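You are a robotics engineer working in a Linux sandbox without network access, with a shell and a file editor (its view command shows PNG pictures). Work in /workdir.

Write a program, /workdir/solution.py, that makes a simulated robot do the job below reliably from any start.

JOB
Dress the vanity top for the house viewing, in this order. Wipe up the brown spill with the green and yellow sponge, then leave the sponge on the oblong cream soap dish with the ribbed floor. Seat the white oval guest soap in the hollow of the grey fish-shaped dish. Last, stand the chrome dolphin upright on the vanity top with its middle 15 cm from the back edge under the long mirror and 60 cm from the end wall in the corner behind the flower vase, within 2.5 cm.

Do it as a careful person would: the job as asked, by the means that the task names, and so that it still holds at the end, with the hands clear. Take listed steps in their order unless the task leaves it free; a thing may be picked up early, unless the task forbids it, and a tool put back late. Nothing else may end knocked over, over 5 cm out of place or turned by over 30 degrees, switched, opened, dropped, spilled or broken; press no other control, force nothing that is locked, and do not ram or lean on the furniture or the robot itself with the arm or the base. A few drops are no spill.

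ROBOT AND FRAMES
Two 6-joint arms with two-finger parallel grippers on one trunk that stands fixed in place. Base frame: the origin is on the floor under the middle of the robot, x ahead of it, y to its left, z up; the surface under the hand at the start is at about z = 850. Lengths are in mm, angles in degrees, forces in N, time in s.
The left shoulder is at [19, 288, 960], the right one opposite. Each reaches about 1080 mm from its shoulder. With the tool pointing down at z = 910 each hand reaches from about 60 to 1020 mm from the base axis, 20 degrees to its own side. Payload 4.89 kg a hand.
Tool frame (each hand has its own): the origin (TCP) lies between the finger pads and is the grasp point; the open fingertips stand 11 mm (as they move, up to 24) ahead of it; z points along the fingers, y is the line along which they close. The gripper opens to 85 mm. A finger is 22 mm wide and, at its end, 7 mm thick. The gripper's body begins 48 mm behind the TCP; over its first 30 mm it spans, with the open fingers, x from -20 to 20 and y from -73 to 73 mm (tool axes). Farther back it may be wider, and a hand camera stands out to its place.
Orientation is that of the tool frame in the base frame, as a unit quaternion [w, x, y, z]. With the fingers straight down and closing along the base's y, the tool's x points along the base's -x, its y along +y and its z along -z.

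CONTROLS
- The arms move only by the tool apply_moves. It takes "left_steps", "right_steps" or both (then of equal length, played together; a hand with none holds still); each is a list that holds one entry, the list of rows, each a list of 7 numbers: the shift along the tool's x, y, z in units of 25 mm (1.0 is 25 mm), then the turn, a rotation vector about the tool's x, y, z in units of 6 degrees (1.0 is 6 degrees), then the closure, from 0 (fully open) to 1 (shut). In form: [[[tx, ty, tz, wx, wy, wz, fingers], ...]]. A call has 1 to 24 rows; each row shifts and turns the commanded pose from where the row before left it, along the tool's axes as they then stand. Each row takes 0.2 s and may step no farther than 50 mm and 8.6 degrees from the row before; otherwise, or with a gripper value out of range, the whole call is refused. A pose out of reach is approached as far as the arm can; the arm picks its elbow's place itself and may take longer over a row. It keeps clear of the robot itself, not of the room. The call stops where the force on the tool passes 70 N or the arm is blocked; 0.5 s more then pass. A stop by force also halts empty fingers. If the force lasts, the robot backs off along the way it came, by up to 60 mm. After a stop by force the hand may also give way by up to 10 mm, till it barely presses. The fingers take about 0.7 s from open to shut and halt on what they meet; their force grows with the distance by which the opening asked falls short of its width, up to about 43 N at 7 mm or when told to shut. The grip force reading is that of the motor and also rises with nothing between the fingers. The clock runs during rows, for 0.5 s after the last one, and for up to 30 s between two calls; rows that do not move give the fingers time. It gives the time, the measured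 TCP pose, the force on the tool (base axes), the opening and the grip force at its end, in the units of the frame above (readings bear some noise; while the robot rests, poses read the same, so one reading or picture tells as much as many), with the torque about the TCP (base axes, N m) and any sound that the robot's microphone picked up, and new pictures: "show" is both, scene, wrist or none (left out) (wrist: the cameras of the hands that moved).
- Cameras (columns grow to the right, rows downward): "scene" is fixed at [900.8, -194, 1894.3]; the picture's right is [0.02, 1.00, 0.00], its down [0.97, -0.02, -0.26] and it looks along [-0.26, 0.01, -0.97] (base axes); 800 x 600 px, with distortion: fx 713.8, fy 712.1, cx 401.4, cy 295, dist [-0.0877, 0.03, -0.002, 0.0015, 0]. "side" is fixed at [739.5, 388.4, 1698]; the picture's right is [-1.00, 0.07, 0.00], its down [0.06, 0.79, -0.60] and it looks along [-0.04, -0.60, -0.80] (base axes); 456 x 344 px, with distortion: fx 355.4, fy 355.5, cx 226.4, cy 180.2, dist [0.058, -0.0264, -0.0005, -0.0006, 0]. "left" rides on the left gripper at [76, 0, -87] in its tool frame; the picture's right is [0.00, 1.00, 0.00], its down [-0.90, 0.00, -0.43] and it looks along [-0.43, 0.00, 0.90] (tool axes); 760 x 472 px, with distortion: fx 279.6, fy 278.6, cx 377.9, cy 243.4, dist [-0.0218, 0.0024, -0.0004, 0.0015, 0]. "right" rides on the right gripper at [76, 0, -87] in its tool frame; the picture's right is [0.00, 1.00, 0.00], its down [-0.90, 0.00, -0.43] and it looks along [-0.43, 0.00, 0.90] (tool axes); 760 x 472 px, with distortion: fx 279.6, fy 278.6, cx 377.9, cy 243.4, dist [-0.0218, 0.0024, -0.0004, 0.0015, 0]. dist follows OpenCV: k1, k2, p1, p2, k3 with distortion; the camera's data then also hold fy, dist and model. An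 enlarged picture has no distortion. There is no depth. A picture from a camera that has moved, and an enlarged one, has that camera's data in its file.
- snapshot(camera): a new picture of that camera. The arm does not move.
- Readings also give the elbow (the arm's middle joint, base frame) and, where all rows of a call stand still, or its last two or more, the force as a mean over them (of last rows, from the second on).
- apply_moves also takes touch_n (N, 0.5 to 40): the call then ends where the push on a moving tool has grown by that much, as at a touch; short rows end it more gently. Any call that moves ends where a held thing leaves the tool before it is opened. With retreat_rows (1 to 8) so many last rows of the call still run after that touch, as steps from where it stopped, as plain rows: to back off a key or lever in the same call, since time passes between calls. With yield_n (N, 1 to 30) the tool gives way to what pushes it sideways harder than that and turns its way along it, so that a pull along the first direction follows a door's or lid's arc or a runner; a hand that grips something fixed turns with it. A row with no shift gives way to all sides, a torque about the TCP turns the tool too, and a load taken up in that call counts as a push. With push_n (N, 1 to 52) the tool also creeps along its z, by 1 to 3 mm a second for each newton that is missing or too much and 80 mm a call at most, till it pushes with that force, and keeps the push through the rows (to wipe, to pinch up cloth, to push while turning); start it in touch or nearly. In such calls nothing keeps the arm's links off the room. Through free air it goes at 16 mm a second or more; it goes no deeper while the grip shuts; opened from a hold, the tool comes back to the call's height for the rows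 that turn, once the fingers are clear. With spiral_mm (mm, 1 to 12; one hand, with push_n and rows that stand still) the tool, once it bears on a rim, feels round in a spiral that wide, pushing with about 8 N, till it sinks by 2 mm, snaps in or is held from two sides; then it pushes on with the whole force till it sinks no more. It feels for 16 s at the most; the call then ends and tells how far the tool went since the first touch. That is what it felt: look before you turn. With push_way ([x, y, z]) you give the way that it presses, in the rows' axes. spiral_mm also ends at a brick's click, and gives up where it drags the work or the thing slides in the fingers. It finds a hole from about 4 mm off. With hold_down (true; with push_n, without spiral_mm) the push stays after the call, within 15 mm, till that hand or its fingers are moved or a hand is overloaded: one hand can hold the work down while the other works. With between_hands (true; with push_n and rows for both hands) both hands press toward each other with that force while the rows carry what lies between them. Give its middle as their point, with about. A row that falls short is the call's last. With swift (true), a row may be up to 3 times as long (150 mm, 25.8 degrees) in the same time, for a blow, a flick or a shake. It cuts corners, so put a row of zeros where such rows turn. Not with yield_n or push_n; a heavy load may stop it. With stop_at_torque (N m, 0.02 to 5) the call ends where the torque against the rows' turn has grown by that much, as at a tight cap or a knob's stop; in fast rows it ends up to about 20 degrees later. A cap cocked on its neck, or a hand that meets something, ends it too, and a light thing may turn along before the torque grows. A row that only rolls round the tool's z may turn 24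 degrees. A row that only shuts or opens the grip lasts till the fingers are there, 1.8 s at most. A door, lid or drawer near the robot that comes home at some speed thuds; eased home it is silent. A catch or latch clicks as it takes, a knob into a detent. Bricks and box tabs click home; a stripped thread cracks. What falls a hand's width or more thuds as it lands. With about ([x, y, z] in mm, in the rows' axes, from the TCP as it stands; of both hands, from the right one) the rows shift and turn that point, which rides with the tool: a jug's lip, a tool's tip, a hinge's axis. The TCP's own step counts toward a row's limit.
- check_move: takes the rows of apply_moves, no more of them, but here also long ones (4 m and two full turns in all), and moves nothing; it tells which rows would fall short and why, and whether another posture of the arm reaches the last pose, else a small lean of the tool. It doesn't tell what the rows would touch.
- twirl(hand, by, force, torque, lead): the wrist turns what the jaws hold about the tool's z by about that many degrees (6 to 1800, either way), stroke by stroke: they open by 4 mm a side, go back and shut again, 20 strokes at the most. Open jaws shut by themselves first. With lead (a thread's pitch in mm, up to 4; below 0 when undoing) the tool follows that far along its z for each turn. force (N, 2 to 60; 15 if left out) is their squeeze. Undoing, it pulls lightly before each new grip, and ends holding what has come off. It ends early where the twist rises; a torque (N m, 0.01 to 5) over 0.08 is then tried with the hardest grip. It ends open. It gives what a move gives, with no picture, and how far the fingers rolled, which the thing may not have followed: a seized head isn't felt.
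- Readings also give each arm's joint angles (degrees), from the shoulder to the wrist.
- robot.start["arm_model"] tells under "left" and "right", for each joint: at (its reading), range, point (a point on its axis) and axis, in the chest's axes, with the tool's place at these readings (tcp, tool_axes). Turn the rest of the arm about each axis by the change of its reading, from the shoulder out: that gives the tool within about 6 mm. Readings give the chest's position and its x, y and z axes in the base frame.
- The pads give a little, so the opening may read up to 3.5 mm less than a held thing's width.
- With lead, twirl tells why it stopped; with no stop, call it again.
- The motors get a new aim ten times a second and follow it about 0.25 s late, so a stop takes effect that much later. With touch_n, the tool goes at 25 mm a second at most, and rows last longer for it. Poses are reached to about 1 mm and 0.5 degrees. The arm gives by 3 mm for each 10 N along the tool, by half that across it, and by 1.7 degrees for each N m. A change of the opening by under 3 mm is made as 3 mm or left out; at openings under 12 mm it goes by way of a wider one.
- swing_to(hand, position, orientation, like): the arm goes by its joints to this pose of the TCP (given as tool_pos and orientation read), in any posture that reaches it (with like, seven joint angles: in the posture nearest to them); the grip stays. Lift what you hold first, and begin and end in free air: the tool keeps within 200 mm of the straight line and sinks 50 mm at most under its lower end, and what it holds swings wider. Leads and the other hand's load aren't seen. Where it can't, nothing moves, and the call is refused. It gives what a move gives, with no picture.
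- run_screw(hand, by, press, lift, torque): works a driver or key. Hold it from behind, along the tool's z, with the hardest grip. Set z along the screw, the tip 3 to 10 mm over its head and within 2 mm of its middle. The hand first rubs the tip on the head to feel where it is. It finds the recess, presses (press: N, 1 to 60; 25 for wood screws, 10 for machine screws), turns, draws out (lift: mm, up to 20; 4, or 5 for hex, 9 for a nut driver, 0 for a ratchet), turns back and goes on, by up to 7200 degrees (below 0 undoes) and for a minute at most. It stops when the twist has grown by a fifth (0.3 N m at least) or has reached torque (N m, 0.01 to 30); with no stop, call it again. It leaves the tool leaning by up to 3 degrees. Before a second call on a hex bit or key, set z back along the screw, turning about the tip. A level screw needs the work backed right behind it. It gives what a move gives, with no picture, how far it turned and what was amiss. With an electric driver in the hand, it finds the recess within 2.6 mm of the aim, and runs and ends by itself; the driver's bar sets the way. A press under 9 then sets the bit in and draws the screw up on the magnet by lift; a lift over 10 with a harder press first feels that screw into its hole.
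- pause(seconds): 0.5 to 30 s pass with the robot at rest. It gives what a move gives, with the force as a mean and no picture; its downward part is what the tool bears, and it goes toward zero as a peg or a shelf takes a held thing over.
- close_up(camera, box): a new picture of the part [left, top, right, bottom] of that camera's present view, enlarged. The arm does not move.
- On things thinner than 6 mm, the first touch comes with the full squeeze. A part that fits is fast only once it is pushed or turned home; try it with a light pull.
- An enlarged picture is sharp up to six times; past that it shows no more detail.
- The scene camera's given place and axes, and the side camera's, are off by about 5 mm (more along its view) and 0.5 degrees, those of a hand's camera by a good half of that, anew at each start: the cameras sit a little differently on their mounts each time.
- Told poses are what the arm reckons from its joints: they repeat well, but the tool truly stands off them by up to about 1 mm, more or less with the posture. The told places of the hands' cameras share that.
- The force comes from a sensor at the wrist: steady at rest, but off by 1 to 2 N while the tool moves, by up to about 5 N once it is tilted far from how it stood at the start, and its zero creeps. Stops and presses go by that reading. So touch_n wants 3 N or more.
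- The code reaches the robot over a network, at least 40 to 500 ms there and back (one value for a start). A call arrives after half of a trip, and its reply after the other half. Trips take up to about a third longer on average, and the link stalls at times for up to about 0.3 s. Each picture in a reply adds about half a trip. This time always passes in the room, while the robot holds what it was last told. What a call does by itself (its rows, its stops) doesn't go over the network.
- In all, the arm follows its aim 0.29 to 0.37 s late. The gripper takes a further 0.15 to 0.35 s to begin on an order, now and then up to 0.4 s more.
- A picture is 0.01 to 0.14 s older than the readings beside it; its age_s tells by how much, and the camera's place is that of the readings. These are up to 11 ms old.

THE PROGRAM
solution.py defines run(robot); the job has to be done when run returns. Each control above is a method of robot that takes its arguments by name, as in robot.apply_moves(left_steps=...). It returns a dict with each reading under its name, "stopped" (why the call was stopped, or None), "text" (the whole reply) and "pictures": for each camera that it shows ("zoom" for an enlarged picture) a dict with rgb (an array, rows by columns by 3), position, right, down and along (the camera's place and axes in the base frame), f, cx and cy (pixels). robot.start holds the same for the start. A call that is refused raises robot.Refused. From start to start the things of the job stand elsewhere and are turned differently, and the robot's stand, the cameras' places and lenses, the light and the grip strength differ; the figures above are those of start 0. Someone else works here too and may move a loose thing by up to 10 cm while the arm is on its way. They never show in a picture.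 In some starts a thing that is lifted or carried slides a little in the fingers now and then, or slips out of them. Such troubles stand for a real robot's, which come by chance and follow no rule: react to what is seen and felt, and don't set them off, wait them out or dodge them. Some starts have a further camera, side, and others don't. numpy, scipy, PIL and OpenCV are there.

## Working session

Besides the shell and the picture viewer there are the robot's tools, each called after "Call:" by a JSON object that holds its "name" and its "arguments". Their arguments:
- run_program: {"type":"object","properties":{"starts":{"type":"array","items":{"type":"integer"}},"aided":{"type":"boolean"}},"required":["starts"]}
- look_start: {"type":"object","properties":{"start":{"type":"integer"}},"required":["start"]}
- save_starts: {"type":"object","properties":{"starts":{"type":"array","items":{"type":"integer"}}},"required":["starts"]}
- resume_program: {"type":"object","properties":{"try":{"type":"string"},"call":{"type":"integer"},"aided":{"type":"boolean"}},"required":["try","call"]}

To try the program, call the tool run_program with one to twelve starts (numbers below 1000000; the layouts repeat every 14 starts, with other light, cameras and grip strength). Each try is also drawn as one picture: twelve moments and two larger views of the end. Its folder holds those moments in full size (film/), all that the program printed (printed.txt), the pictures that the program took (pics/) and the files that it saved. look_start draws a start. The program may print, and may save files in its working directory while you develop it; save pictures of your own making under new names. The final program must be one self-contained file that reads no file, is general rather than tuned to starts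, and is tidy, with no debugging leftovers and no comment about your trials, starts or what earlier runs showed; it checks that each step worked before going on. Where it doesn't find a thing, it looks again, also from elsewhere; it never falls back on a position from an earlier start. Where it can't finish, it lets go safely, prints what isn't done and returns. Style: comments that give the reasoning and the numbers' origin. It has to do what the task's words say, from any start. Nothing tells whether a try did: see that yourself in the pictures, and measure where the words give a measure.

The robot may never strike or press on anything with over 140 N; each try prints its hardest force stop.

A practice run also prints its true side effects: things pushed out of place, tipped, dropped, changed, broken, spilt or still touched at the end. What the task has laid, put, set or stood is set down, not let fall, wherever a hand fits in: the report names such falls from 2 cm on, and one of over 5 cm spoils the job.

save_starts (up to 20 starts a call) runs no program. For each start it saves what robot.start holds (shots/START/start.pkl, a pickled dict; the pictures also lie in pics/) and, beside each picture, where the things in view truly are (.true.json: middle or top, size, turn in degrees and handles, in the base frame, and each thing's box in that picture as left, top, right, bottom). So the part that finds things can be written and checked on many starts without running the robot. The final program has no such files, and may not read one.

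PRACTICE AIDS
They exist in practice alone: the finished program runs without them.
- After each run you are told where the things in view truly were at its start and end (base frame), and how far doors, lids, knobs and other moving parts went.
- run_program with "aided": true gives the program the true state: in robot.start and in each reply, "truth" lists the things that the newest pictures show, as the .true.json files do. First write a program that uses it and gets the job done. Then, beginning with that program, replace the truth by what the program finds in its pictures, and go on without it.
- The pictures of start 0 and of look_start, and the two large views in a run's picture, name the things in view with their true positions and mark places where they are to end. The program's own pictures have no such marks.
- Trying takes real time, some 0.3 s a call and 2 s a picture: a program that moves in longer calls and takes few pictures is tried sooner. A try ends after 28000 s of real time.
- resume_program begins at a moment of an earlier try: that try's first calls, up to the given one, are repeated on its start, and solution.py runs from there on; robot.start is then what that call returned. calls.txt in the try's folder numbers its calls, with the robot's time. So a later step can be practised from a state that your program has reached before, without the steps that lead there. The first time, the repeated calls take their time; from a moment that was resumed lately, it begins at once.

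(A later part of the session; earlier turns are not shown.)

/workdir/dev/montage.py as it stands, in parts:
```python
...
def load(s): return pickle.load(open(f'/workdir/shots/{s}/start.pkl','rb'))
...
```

```bash
cd /workdir && sed -n 900,1290p solution.py
```

```text
# ------------------------------------------------------------------------------------- the job

# Poses of the left and the right hand for an overview. The first pair leans forward, so that the
# walls are in view; the others see the top from elsewhere.
LOOKOUTS = np.array([[(540, 110, 1260, 0, 0, 22), (540, -420, 1260, 0, 0, 22)],
                     [(720, 30, 1200, 0, 0, 0), (720, -400, 1200, 0, 0, 0)],
                     [(620, 200, 1160, 0, 0, 15), (620, -250, 1160, 0, 0, 15)]], float)
ATTEMPTS = 12                             # fresh starts after a mishap, before giving up
NUDGES = 5                                # pushes for one thing, at most


class Job:
    def __init__(self, robot):
        self.robot, self.room = robot, Room()
        self.left, self.right = self.arms = Arm(robot, "left"), Arm(robot, "right")
        self.wiped = self.measured = False
        self.tried = Counter()                # grips made so far, so that a new try differs
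        self.nudges = Counter()               # pushes given to each thing

    # --- moving

    def move(self, arm, corners, **options):
        """Follows a path, and checks that the hand has arrived with its load."""
        why = arm.follow(corners, **options)
        self.check_hold(arm)
        if why or length((arm.pose - corners[-1])[:2]) > 10:
            raise Mishap(f"the {arm.side} hand did not arrive ({why or 'out of reach'})")

    def check_hold(self, arm):
        if arm.grasp and not arm.loaded:
            raise Mishap(f"the {arm.grasp.name} slipped out of the fingers")

    def go(self, arm, goal, spare=()):
        """Moves through free air."""
        path = plan_route(self.room, arm, goal, spare)
        if path is None:
            raise Mishap(f"the {arm.side} hand has no clear way")
        self.move(arm, path, step=HANDLING[arm.grasp.name].pace if arm.grasp else 32)

    def park(self, *arms):
        """High before the top on the arm's own side: out of the other's way and out of view."""
        for arm in arms:
            goal = np.array([480, arm.base[1] * 1.1, 1180, 0, 0, 0])
            if effort(arm.pose, goal) > 20:
                self.go(arm, goal)

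    def make_way(self, arm):
        """Only one arm is over the top at a time."""
        self.park(self.left if arm is self.right else self.right)

    def touch_down(self, arm, pose):
        """Lowers the load until it is borne, and returns how far above the pose that is."""
        touched = arm.follow([raised(pose, -12)], step=10, touch_n=3.5)
        self.check_hold(arm)
        if not touched:
            raise Mishap(f"the {arm.grasp.name} met nothing to rest on")
        return arm.pose[2] - pose[2]

    def let_go(self, arm):
        """Opens only a little, to keep off a dish's walls, and rises straight up."""
        grasp, name, pose, held = arm.grasp, arm.grasp.name, arm.pose, arm.loaded
        spot = self.room.spots[name] = self.room.rested(name, grasp.spot(pose))
        self.room.doubts[name], arm.grasp = np.inf, None

        def open_and_rise():
            arm.set_gap(grasp.width + (30 if name == DOLPHIN else 9))
            self.move(arm, [raised(pose, rise_for(grasp))], step=12)

        open_and_rise()
        # Foam can catch on a fingertip and rise with it. Nearer to the camera, its pad then looks
        # 1.8 times its size rather than 1.25 at most. Set down and pinched anew, it comes free.
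        for gap in (54, 48, 42) if name == SPONGE and held else ():
            if pad_size(self.look(arm), spot) < 1.45:
                break
            arm.follow([pose], step=10, touch_n=5)
            arm.set_gap(gap)
            open_and_rise()

    # --- looking

    def look(self, arm=None):
        """A new picture from a hand's camera, or else from the scene camera."""
        camera = arm.side if arm else "scene"
        data = self.robot.snapshot(camera=camera)["pictures"][camera]
        balls = [np.concatenate(parts) for parts in zip(*(each.cover() for each in self.arms))]
        # The scene camera is off by about 0.5 degrees, a hand's by half that: allow twice this.
        return Picture(data, balls, *((arm.axes @ arm.mount, 0.008) if arm else (0.0, 0.016)))

    def views(self, arm, points, near, subject=None):
        """Pictures of the points from up to three places close to the pose `near`."""
        poses, taken = plan_view(self.room, arm, points, near, subject), 0
        for _ in range(8):
            if taken == 3 or not len(poses):
                return
            pose, poses = poses[0], poses[effort(poses, poses[0]) > 70]
            if plan_route(self.room, arm, pose) is not None:
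                self.go(arm, pose)
                taken += 1
                yield self.look(arm)

    def refine(self, picture, *spare):
        """Corrects the spots of the things that happen to be in view."""
        for name in self.room.others(*spare):
            if self.room.shows(picture, name):
                self.room.locate(picture, name)

    def inspect(self, arm, name, near):
        """Finds a thing from close by. Returns how far it had moved (2 degrees count as 1 mm)."""
        room, last = self.room, self.room.spots[name]
        for picture in self.views(arm, marks(name, last), near, name):
            self.refine(picture, name)
            if room.locate(picture, name, MOVED):
                room.doubts[name] = min(room.doubts[name], CLOSE_LOOK)
                change = room.spots[name] - last
                return max(length(change[:2]), abs(wrap(change[3])) / 2)
        room.doubts[name] = np.inf
        raise Mishap(f"no close view of the {name} was to be had")

    def watch(self):
        """Checks with the scene camera whether anything in its view has been moved."""
        room, picture = self.room, self.look()
        for name in SURE:
            if name in room.spots and room.shows(picture, name):
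                if not (room.locate(picture, name) or room.locate(picture, name, MOVED)):
                    room.doubts[name] = np.inf

    def survey(self, lookouts):
        """Finds the walls, the things and the spill, wherever they are."""
        room = self.room
        self.park(*self.arms)
        scene, overviews = self.look(), []
        for arm, lookout in zip(self.arms, lookouts):
            self.go(arm, lookout)
            overviews.append(self.look(arm))
            self.park(arm)
        if not self.measured:
            self.find_walls(overviews)
        for name in SURE:
            found = any(room.locate(picture, name, np.inf) for picture in (scene, *overviews))
            if not found and name not in room.spots:
                raise Mishap(f"the {name} is not to be seen")
        for picture in overviews:
            self.refine(picture)
        for picture in (*overviews, scene):
            if room.spill is None:
                room.find_spill(picture)
        if room.spill is None:
            raise Mishap("the spill is not to be seen")
        if not self.measured:
            self.measure_walls()

    def find_walls(self, overviews):
        """The robot faces the mirror, with the corner and the vase to its right."""
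        room, distances = self.room, np.arange(750, 1400, 2.0)
        score, yaw, back = dark_line(overviews, np.arange(-10, 10.1, 0.5), distances[:250],
                                     np.arange(-600, 300, 10))
        end_score, _, end = dark_line(overviews[1:], [yaw - 90], distances,
                                      np.arange(back - 500, back, 10))
        if min(score, end_score) < 0.12:      # a true crease scores 0.25 or more from this far
            raise Mishap("the walls are not to be seen")
        room.yaw, room.back, room.end = yaw, back, end

    def measure_walls(self):
        """Measures each wall again from close by, abreast of the dolphin's place."""
        room, arm, near = self.room, self.right, np.arange(-24, 25.0)
        self.go(arm, np.r_[room.at(480, 290, 280), room.yaw, 0, 0])
        end_score, _, end = dark_line([self.look(arm)], [room.yaw - 90], room.end + near,
                                      room.back + np.arange(-500, 0, 10))
        self.go(arm, np.r_[room.at(330, FROM_END, 280), room.yaw, 0, 0])
        score, _, back = dark_line([self.look(arm)], [room.yaw], room.back + near,
                                   FROM_END - room.end + np.arange(-150, 150, 5))
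        if min(score, end_score) < 0.3:       # from here a true crease scores 0.7 or more
            raise Mishap("the walls are not where they seemed")
        # The shade lies on the top, so its darkest line is about 3 mm short of the wall.
        room.back, room.end, self.measured = back + 3, end + 3, True

    # --- the steps

    def target(self, name, origin):
        """The spot where a thing is to end; the dolphin faces as it did at its origin."""
        if name == DOLPHIN:
            return np.r_[self.room.at(FROM_BACK, FROM_END), origin[3]]
        return raised(self.room.spots[DISH_OF[name]], SEAT[name])

    def in_place(self, name):
        """Whether a close look has found a thing in its place, and no later one elsewhere."""
        room, concerned = self.room, (name, DISH_OF.get(name, name))
        if not all(one in room.spots and room.doubts[one] <= CLOSE_LOOK for one in concerned):
            return False
        spot = room.spots[name]
        target = self.target(name, spot)
        along, across = abs(turned((spot - target)[:2], -target[3]))
        if name == SPONGE:                    # the dish is 15 and 13 mm larger all round
            askew = abs(wrap(spot[3] - target[3], 180))
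            return self.wiped and along < 14 and across < 10 and askew < 15
        if name == SOAP:                      # its middle 5 mm within the flat floor of 71 by 49 mm
            return np.hypot(along / 30.5, across / 19.5) < 1
        return np.hypot(along, across) < 9    # keeps most of the 25 mm for errors in measuring

    def nudge(self, name):
        """Gently pushes a thing that the fingers cannot get round, if a close look agrees."""
        spot = self.room.spots[name]
        arm = min(self.arms, key=lambda arm: length(arm.base - spot[:3]))
        self.make_way(arm)
        over = np.r_[spot[:2], TOP + SIZE[name][2] + 30, 0, 0, 0]
        if self.inspect(arm, name, over) > 6 or self.in_place(name):
            return
        if self.nudges[name] >= NUDGES:
            raise Mishap(f"no grip on the {name} is clear and in reach")
        self.nudges[name] += 1
        arm, first, last = plan_nudge(self.room, self.arms, name)
        self.make_way(arm)
        arm.set_gap(0)
        self.go(arm, raised(first, 45))
        arm.follow([first, last], step=10, touch_n=5)     # what does not slide at 5 N is stuck
        self.move(arm, [raised(arm.pose + 0.15 * (first - last), 50)], step=12)
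        self.park(arm)                        # there may be no room here for the fingers to open
        arm.set_gap(85)
        self.inspect(arm, name, over)

    def reach_for(self, name):
        """Brings an open hand just above a thing, and returns arm and grasp.

        Returns None if the thing proves to be in its place, or had to be nudged instead.
        """
        room, doubted = self.room, False
        for _ in range(5):
            plan = plan_grasp(room, self.arms, name, self.target(name, room.spots[name]),
                              () if self.wiped else room.spill, self.tried)
            if plan is None:
                self.nudge(name)
                return None
            arm, grasp = plan
            self.make_way(arm)
            arm.closure = 1 - opening(grasp) / 85
            moved = self.inspect(arm, name, raised(arm.holding(grasp, room.spots[name]), 30))
            if self.in_place(name):
                return None
            if moved > 20 or grip_strain(room, arm, grasp) >= NO_WAY:
                continue
            spot = grasp.origin = room.spots[name]
            self.go(arm, raised(arm.holding(grasp, spot), rise_for(grasp)),
                    (name, *room.dishes_under(name, spot)))
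            # The fingers now hide part of it, so this last look only asks whether it is still
            # there. It is overruled if it has just been proved wrong by a clear view.
            score, now = track(self.look(arm), name, spot, 15)
            there = score > 0.7 * SURE[name] and length((now - spot)[:2]) < 6
            if there or (doubted and moved < 4):
                return arm, grasp
            doubted = True
        raise Mishap(f"the {name} does not keep still")

    def pick(self, arm, grasp):
        """Grips and lifts a thing, and checks by the opening that it sits as planned."""
        name, how = grasp.name, HANDLING[grasp.name]
        pose = arm.holding(grasp, grasp.origin)
        self.tried[name, arm.side, grasp.yaw, grasp.pitch] += 1
        arm.follow([pose], step=10, touch_n=5)
        if effort(arm.pose, pose) > 5:
            arm.follow([raised(pose, rise_for(grasp))], step=12)
            raise Mishap(f"the fingers met something on the way down to the {name}")
        arm.set_gap(how.squeeze)
        arm.grasp = grasp
        del self.room.spots[name]
        if not arm.loaded or abs(arm.gap - (how.squeeze or grasp.width)) > 5:
            self.let_go(arm)
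            raise Mishap(f"the fingers did not close on the {name} as planned")
        gripped = arm.gap
        self.move(arm, [raised(pose, how.hover)], step=10)
        if name != SPONGE and arm.gap < gripped - 0.7:    # both are round: a slide narrows the grip
            raise Mishap(f"the {name} slid down in the fingers")
        self.watch()

    def wipe(self, arm):
        """Rubs to and fro over what is left of the spill, until a close look shows no more."""
        room, stained = self.room, self.room.spill
        for stroke in range(5):
            ends, _, skimped = plan_wipe(room, arm, arm.grasp, room.spill)
            if ends is None:
                raise Mishap("with this grip the sponge cannot get at the spill")
            ends = ends[np.argsort(effort(arm.pose, ends))]
            self.go(arm, raised(ends[0], 18))
            if self.touch_down(arm, ends[0]) > 16:
                raise Mishap("the sponge came down on something")
            ends[:, 2] = arm.pose[2]
            # 6 N press the whole face down and leave the fingertips 10 mm above the top.
            self.move(arm, [ends[1], ends[0]] * 2, step=22, push_n=6,
                      push_way=(-arm.axes[2]).tolist())
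            self.move(arm, [raised(arm.pose, 40)], step=15)
            left_over = self.remains(arm, stained)
            if stroke == 0:                   # a cramped stroke can leave a film too thin to see
                left_over = np.r_[left_over, skimped]
            # Under 3 places (12 square mm) are the picture's grain. A speck that outlasts
            # several strokes aimed at it belongs to the top.
            if len(left_over) < 3 + 4 * stroke:
                self.wiped = True
                return
            room.spill = left_over
        raise Mishap("the spill does not come off")

    def remains(self, arm, stained):
        """What is still brown on and around the stained places."""
        room, middle = self.room, (stained.min(0) + stained.max(0)) / 2
        offsets = np.dstack(np.meshgrid(*[np.arange(-110, 111, 2.0)] * 2))
        places = np.dstack([middle + offsets, np.full(offsets.shape[:2], TOP)])
        apart = cKDTree(stained).query(places[..., :2])[0]
        unseen, brown = apart < 2, np.zeros(apart.shape, bool)
        ring = places[(apart > 8) & (apart < 10)]
        for picture in self.views(arm, ring[::len(ring) // 24 + 1], arm.pose):
            seen, stains = room.stains(picture, places)
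            unseen &= ~seen
            brown |= stains & (apart < 16)
            if unseen.sum() <= 0.04 * (apart < 2).sum():
                return places[brown, :2]
        if unseen.sum() > 0.2 * (apart < 2).sum():
            raise Mishap("the wiped place cannot be seen")
        return places[brown, :2]

    def put(self, arm):
        """Sets the held thing down in its place by touch, and checks it from close by."""
        grasp, name, dish = arm.grasp, arm.grasp.name, DISH_OF.get(arm.grasp.name)

        def release():
            pose, cost = plan_release(self.room, arm, grasp, self.target(name, grasp.origin))
            if cost >= NO_WAY:
                raise Mishap(f"with this grip the {name} cannot be put in its place")
            return pose, raised(pose, HANDLING[name].hover - SEAT.get(name, 0) + abs(pose[4]) / 2)

        for _ in range(3):
            if dish is None or self.inspect(arm, dish, release()[1]) < 20:
                break
        pose, above = release()
        self.go(arm, above, (dish,))
        if self.touch_down(arm, pose) > 16 and dish:
            raise Mishap(f"the {name} came down on the rim")
        self.let_go(arm)
        self.inspect(arm, name, arm.pose)

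    def work(self):
        """Does the first step that is not done, until a last look finds all in place."""
        for _ in range(12):
            self.park(*self.arms)
            self.watch()
            waiting = [name for name in HANDLING if not self.in_place(name)]
            if not waiting:
                return
            ready = self.reach_for(waiting[0])
            if ready:
                self.pick(*ready)
                if not self.wiped:
                    self.wipe(ready[0])
                self.put(ready[0])
        raise Mishap("the things do not stay in their places")

    def free_hands(self):
        """After a mishap: a thing still held is set down where it was taken, or else right here."""
        for arm in self.arms:
            if arm.grasp:                     # a grip that went slack may hold yet: read it afresh
                arm.reply = self.robot.pause(seconds=1)
            if arm.grasp and arm.loaded:
                grasp = arm.grasp
                with suppress(Mishap):
                    hover = HANDLING[grasp.name].hover
                    self.go(arm, raised(arm.holding(grasp, grasp.origin), hover))
                with suppress(Mishap):
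                    self.check_hold(arm)
                    self.touch_down(arm, raised(arm.pose, TOP - grasp.spot(arm.pose)[2]))
            if arm.grasp:
                self.let_go(arm)


def run(robot):
    job = Job(robot)
    for attempt in range(ATTEMPTS):
        try:
            job.free_hands()
            job.survey(LOOKOUTS[attempt % len(LOOKOUTS)])
            job.work()
            print("The spill is wiped up, and sponge, soap and dolphin are in their places.")
            return
        except (Mishap, robot.Refused) as trouble:
            print(f"Looking again, because {trouble}.")
    with suppress(Mishap, robot.Refused):
        job.free_hands()
        job.park(*job.arms)
    undone = [] if job.wiped else ["wiping up the spill"]
    undone += [f"placing the {name}" for name in HANDLING if not job.in_place(name)]
    print("Not done:", ", ".join(undone) or "the last check")
```

View /workdir/runs/029_start129/film.png

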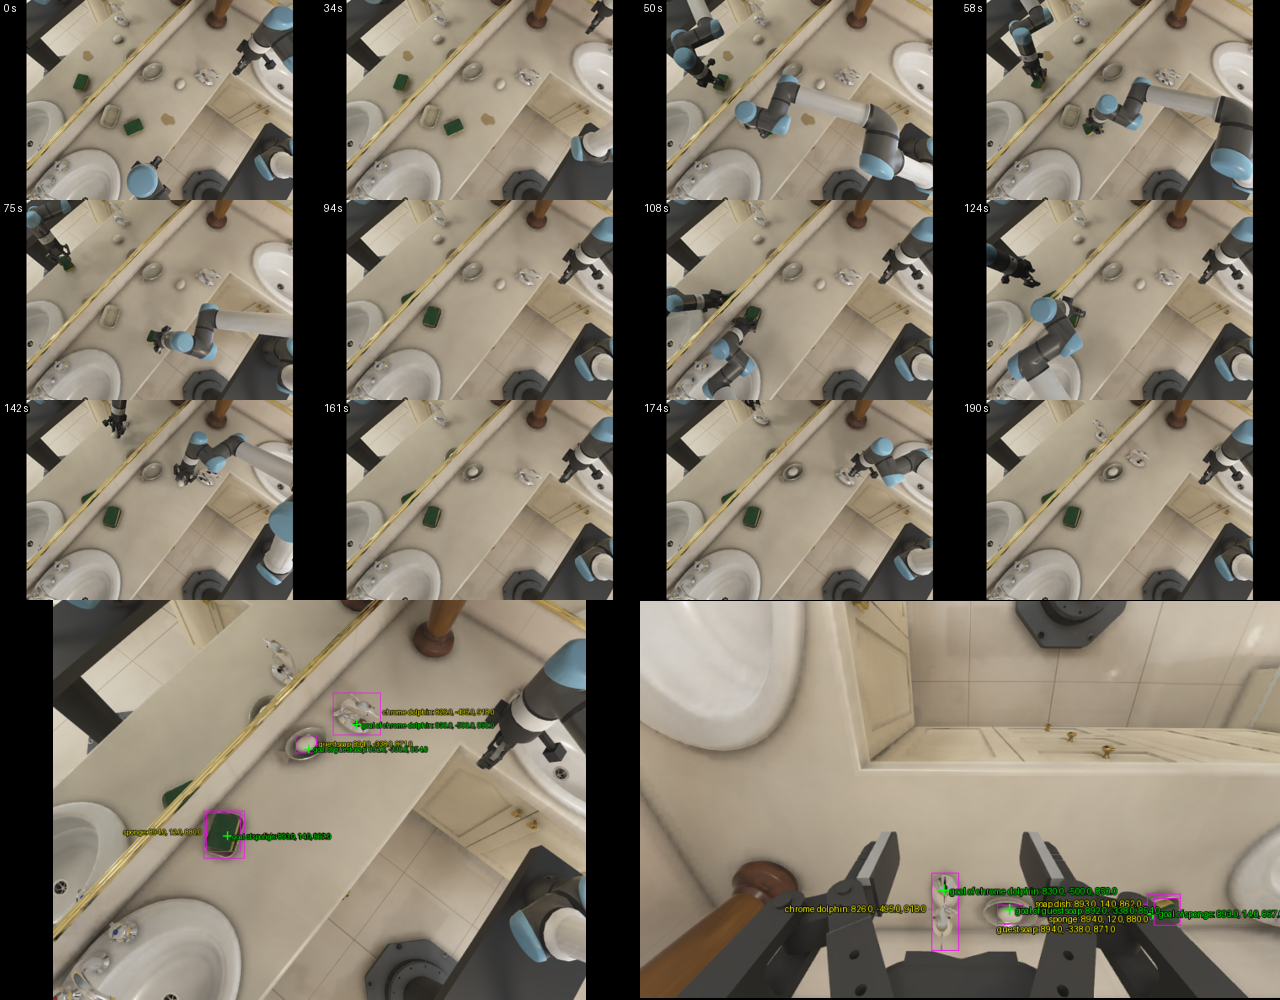

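```bash
cd /workdir && ls runs/029_start129/pics | grep png | tr '\n' ' '; python3 - <<'E'
import glob,cv2,numpy as np,os
fs=[f for f in sorted(glob.glob('runs/029_start129/pics/*.png')) if 'left' in f]
print(fs)
ims=[]
for f in fs[-12:]:
    im=cv2.imread(f); im=cv2.resize(im,(600,373)); cv2.putText(im,os.path.basename(f),(5,20),0,0.6,(0,0,255),2); ims.append(im)
while len(ims)%3: ims.append(np.zeros_like(ims[0]))
cv2.imwrite('/tmp/m129.png',np.vstack([np.hstack(ims[i:i+3]) for i in range(0,len(ims),3)]))
E
```

```text
000_left.png 000_right.png 000_scene.png 000_side.png 003_scene.png 005_left.png 009_right.png 013_right.png 015_right.png 018_scene.png 021_right.png 023_right.png 028_scene.png 036_right.png 039_right.png 041_right.png 047_right.png 050_right.png 053_scene.png 056_left.png 058_left.png 063_scene.png 065_left.png 071_left.png 074_left.png 076_scene.png 078_right.png 081_right.png 085_scene.png 087_right.png 094_right.png 097_scene.png 099_right.png 101_right.png 106_scene.png 113_right.png 115_scene.png ['runs/029_start129/pics/000_left.png', 'runs/029_start129/pics/005_left.png', 'runs/029_start129/pics/056_left.png', 'runs/029_start129/pics/058_left.png', 'runs/029_start129/pics/065_left.png', 'runs/029_start129/pics/071_left.png', 'runs/029_start129/pics/074_left.png']
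```

View /tmp/m129.png

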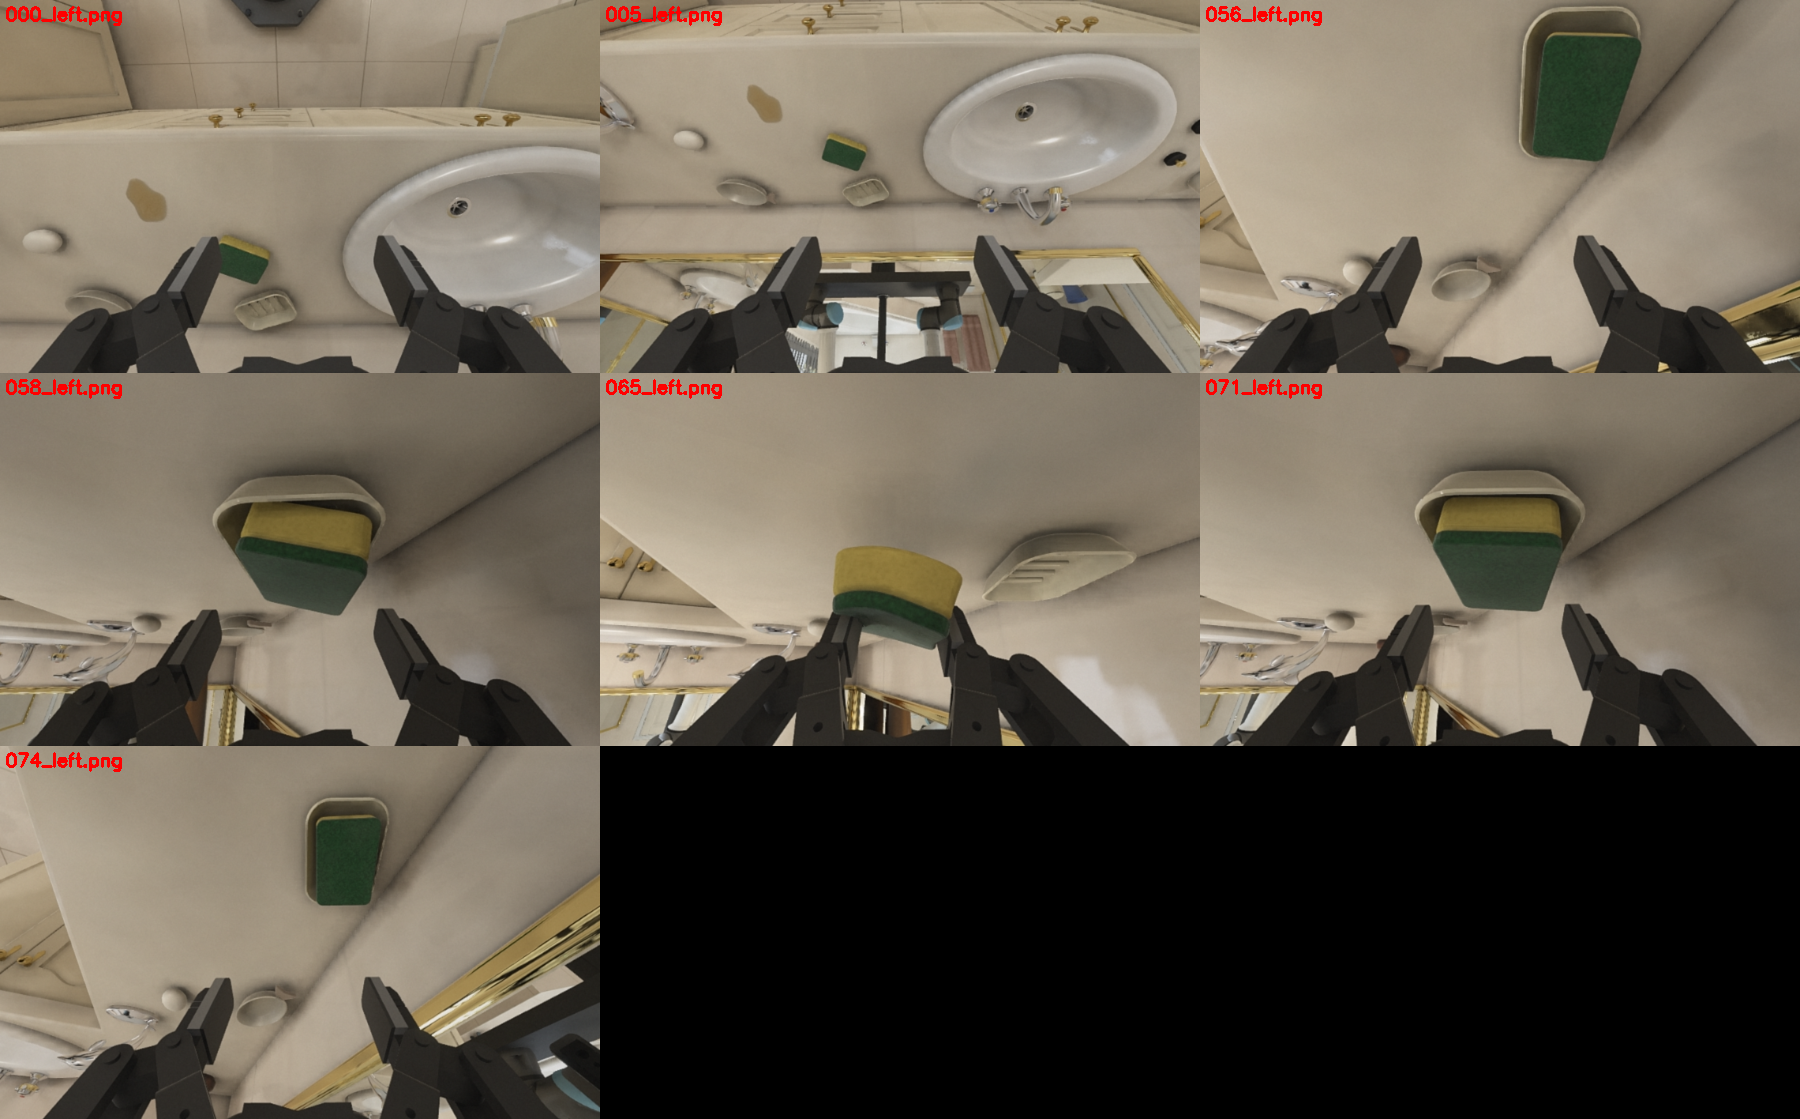

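```bash
cd /workdir && python3 - <<'E'
import glob,cv2,numpy as np,os
fs=['runs/029_start129/pics/%s.png'%n for n in '021_right 023_right 036_right 039_right 041_right 047_right 050_right'.split()]
ims=[]
for f in fs:
    im=cv2.imread(f); im=cv2.resize(im,(600,373)); cv2.putText(im,os.path.basename(f),(5,20),0,0.6,(0,0,255),2); ims.append(im)
while len(ims)%3: ims.append(np.zeros_like(ims[0]))
cv2.imwrite('/tmp/m129.png',np.vstack([np.hstack(ims[i:i+3]) for i in range(0,len(ims),3)]))
# scene crops round the ribbed dish
import json
cr=[]
for n in '003 018 028 053 063 076 115'.split():
    f='runs/029_start129/pics/%s_scene.png'%n
    im=cv2.imread(f); d=json.load(open(f[:-4]+'.json'))
    p=np.array([893,14,870.])-d['position']
    u=d['cx']+d['f']*(p@d['right'])/(p@d['along']); v=d['cy']+d['f']*(p@d['down'])/(p@d['along'])
    u,v=int(u),int(v)
    c=cv2.resize(im[v-60:v+60,u-60:u+60],(420,420),interpolation=cv2.INTER_CUBIC)
    cv2.drawMarker(c,(210,210),(0,0,255),cv2.MARKER_CROSS,14,1); cv2.putText(c,n,(5,20),0,0.6,(0,0,255),2); cr.append(c)
cr.append(np.zeros_like(cr[0]))
cv2.imwrite('/tmp/m129b.png',np.vstack([np.hstack(cr[:4]),np.hstack(cr[4:])]))
E
```

```text
(no output)
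```

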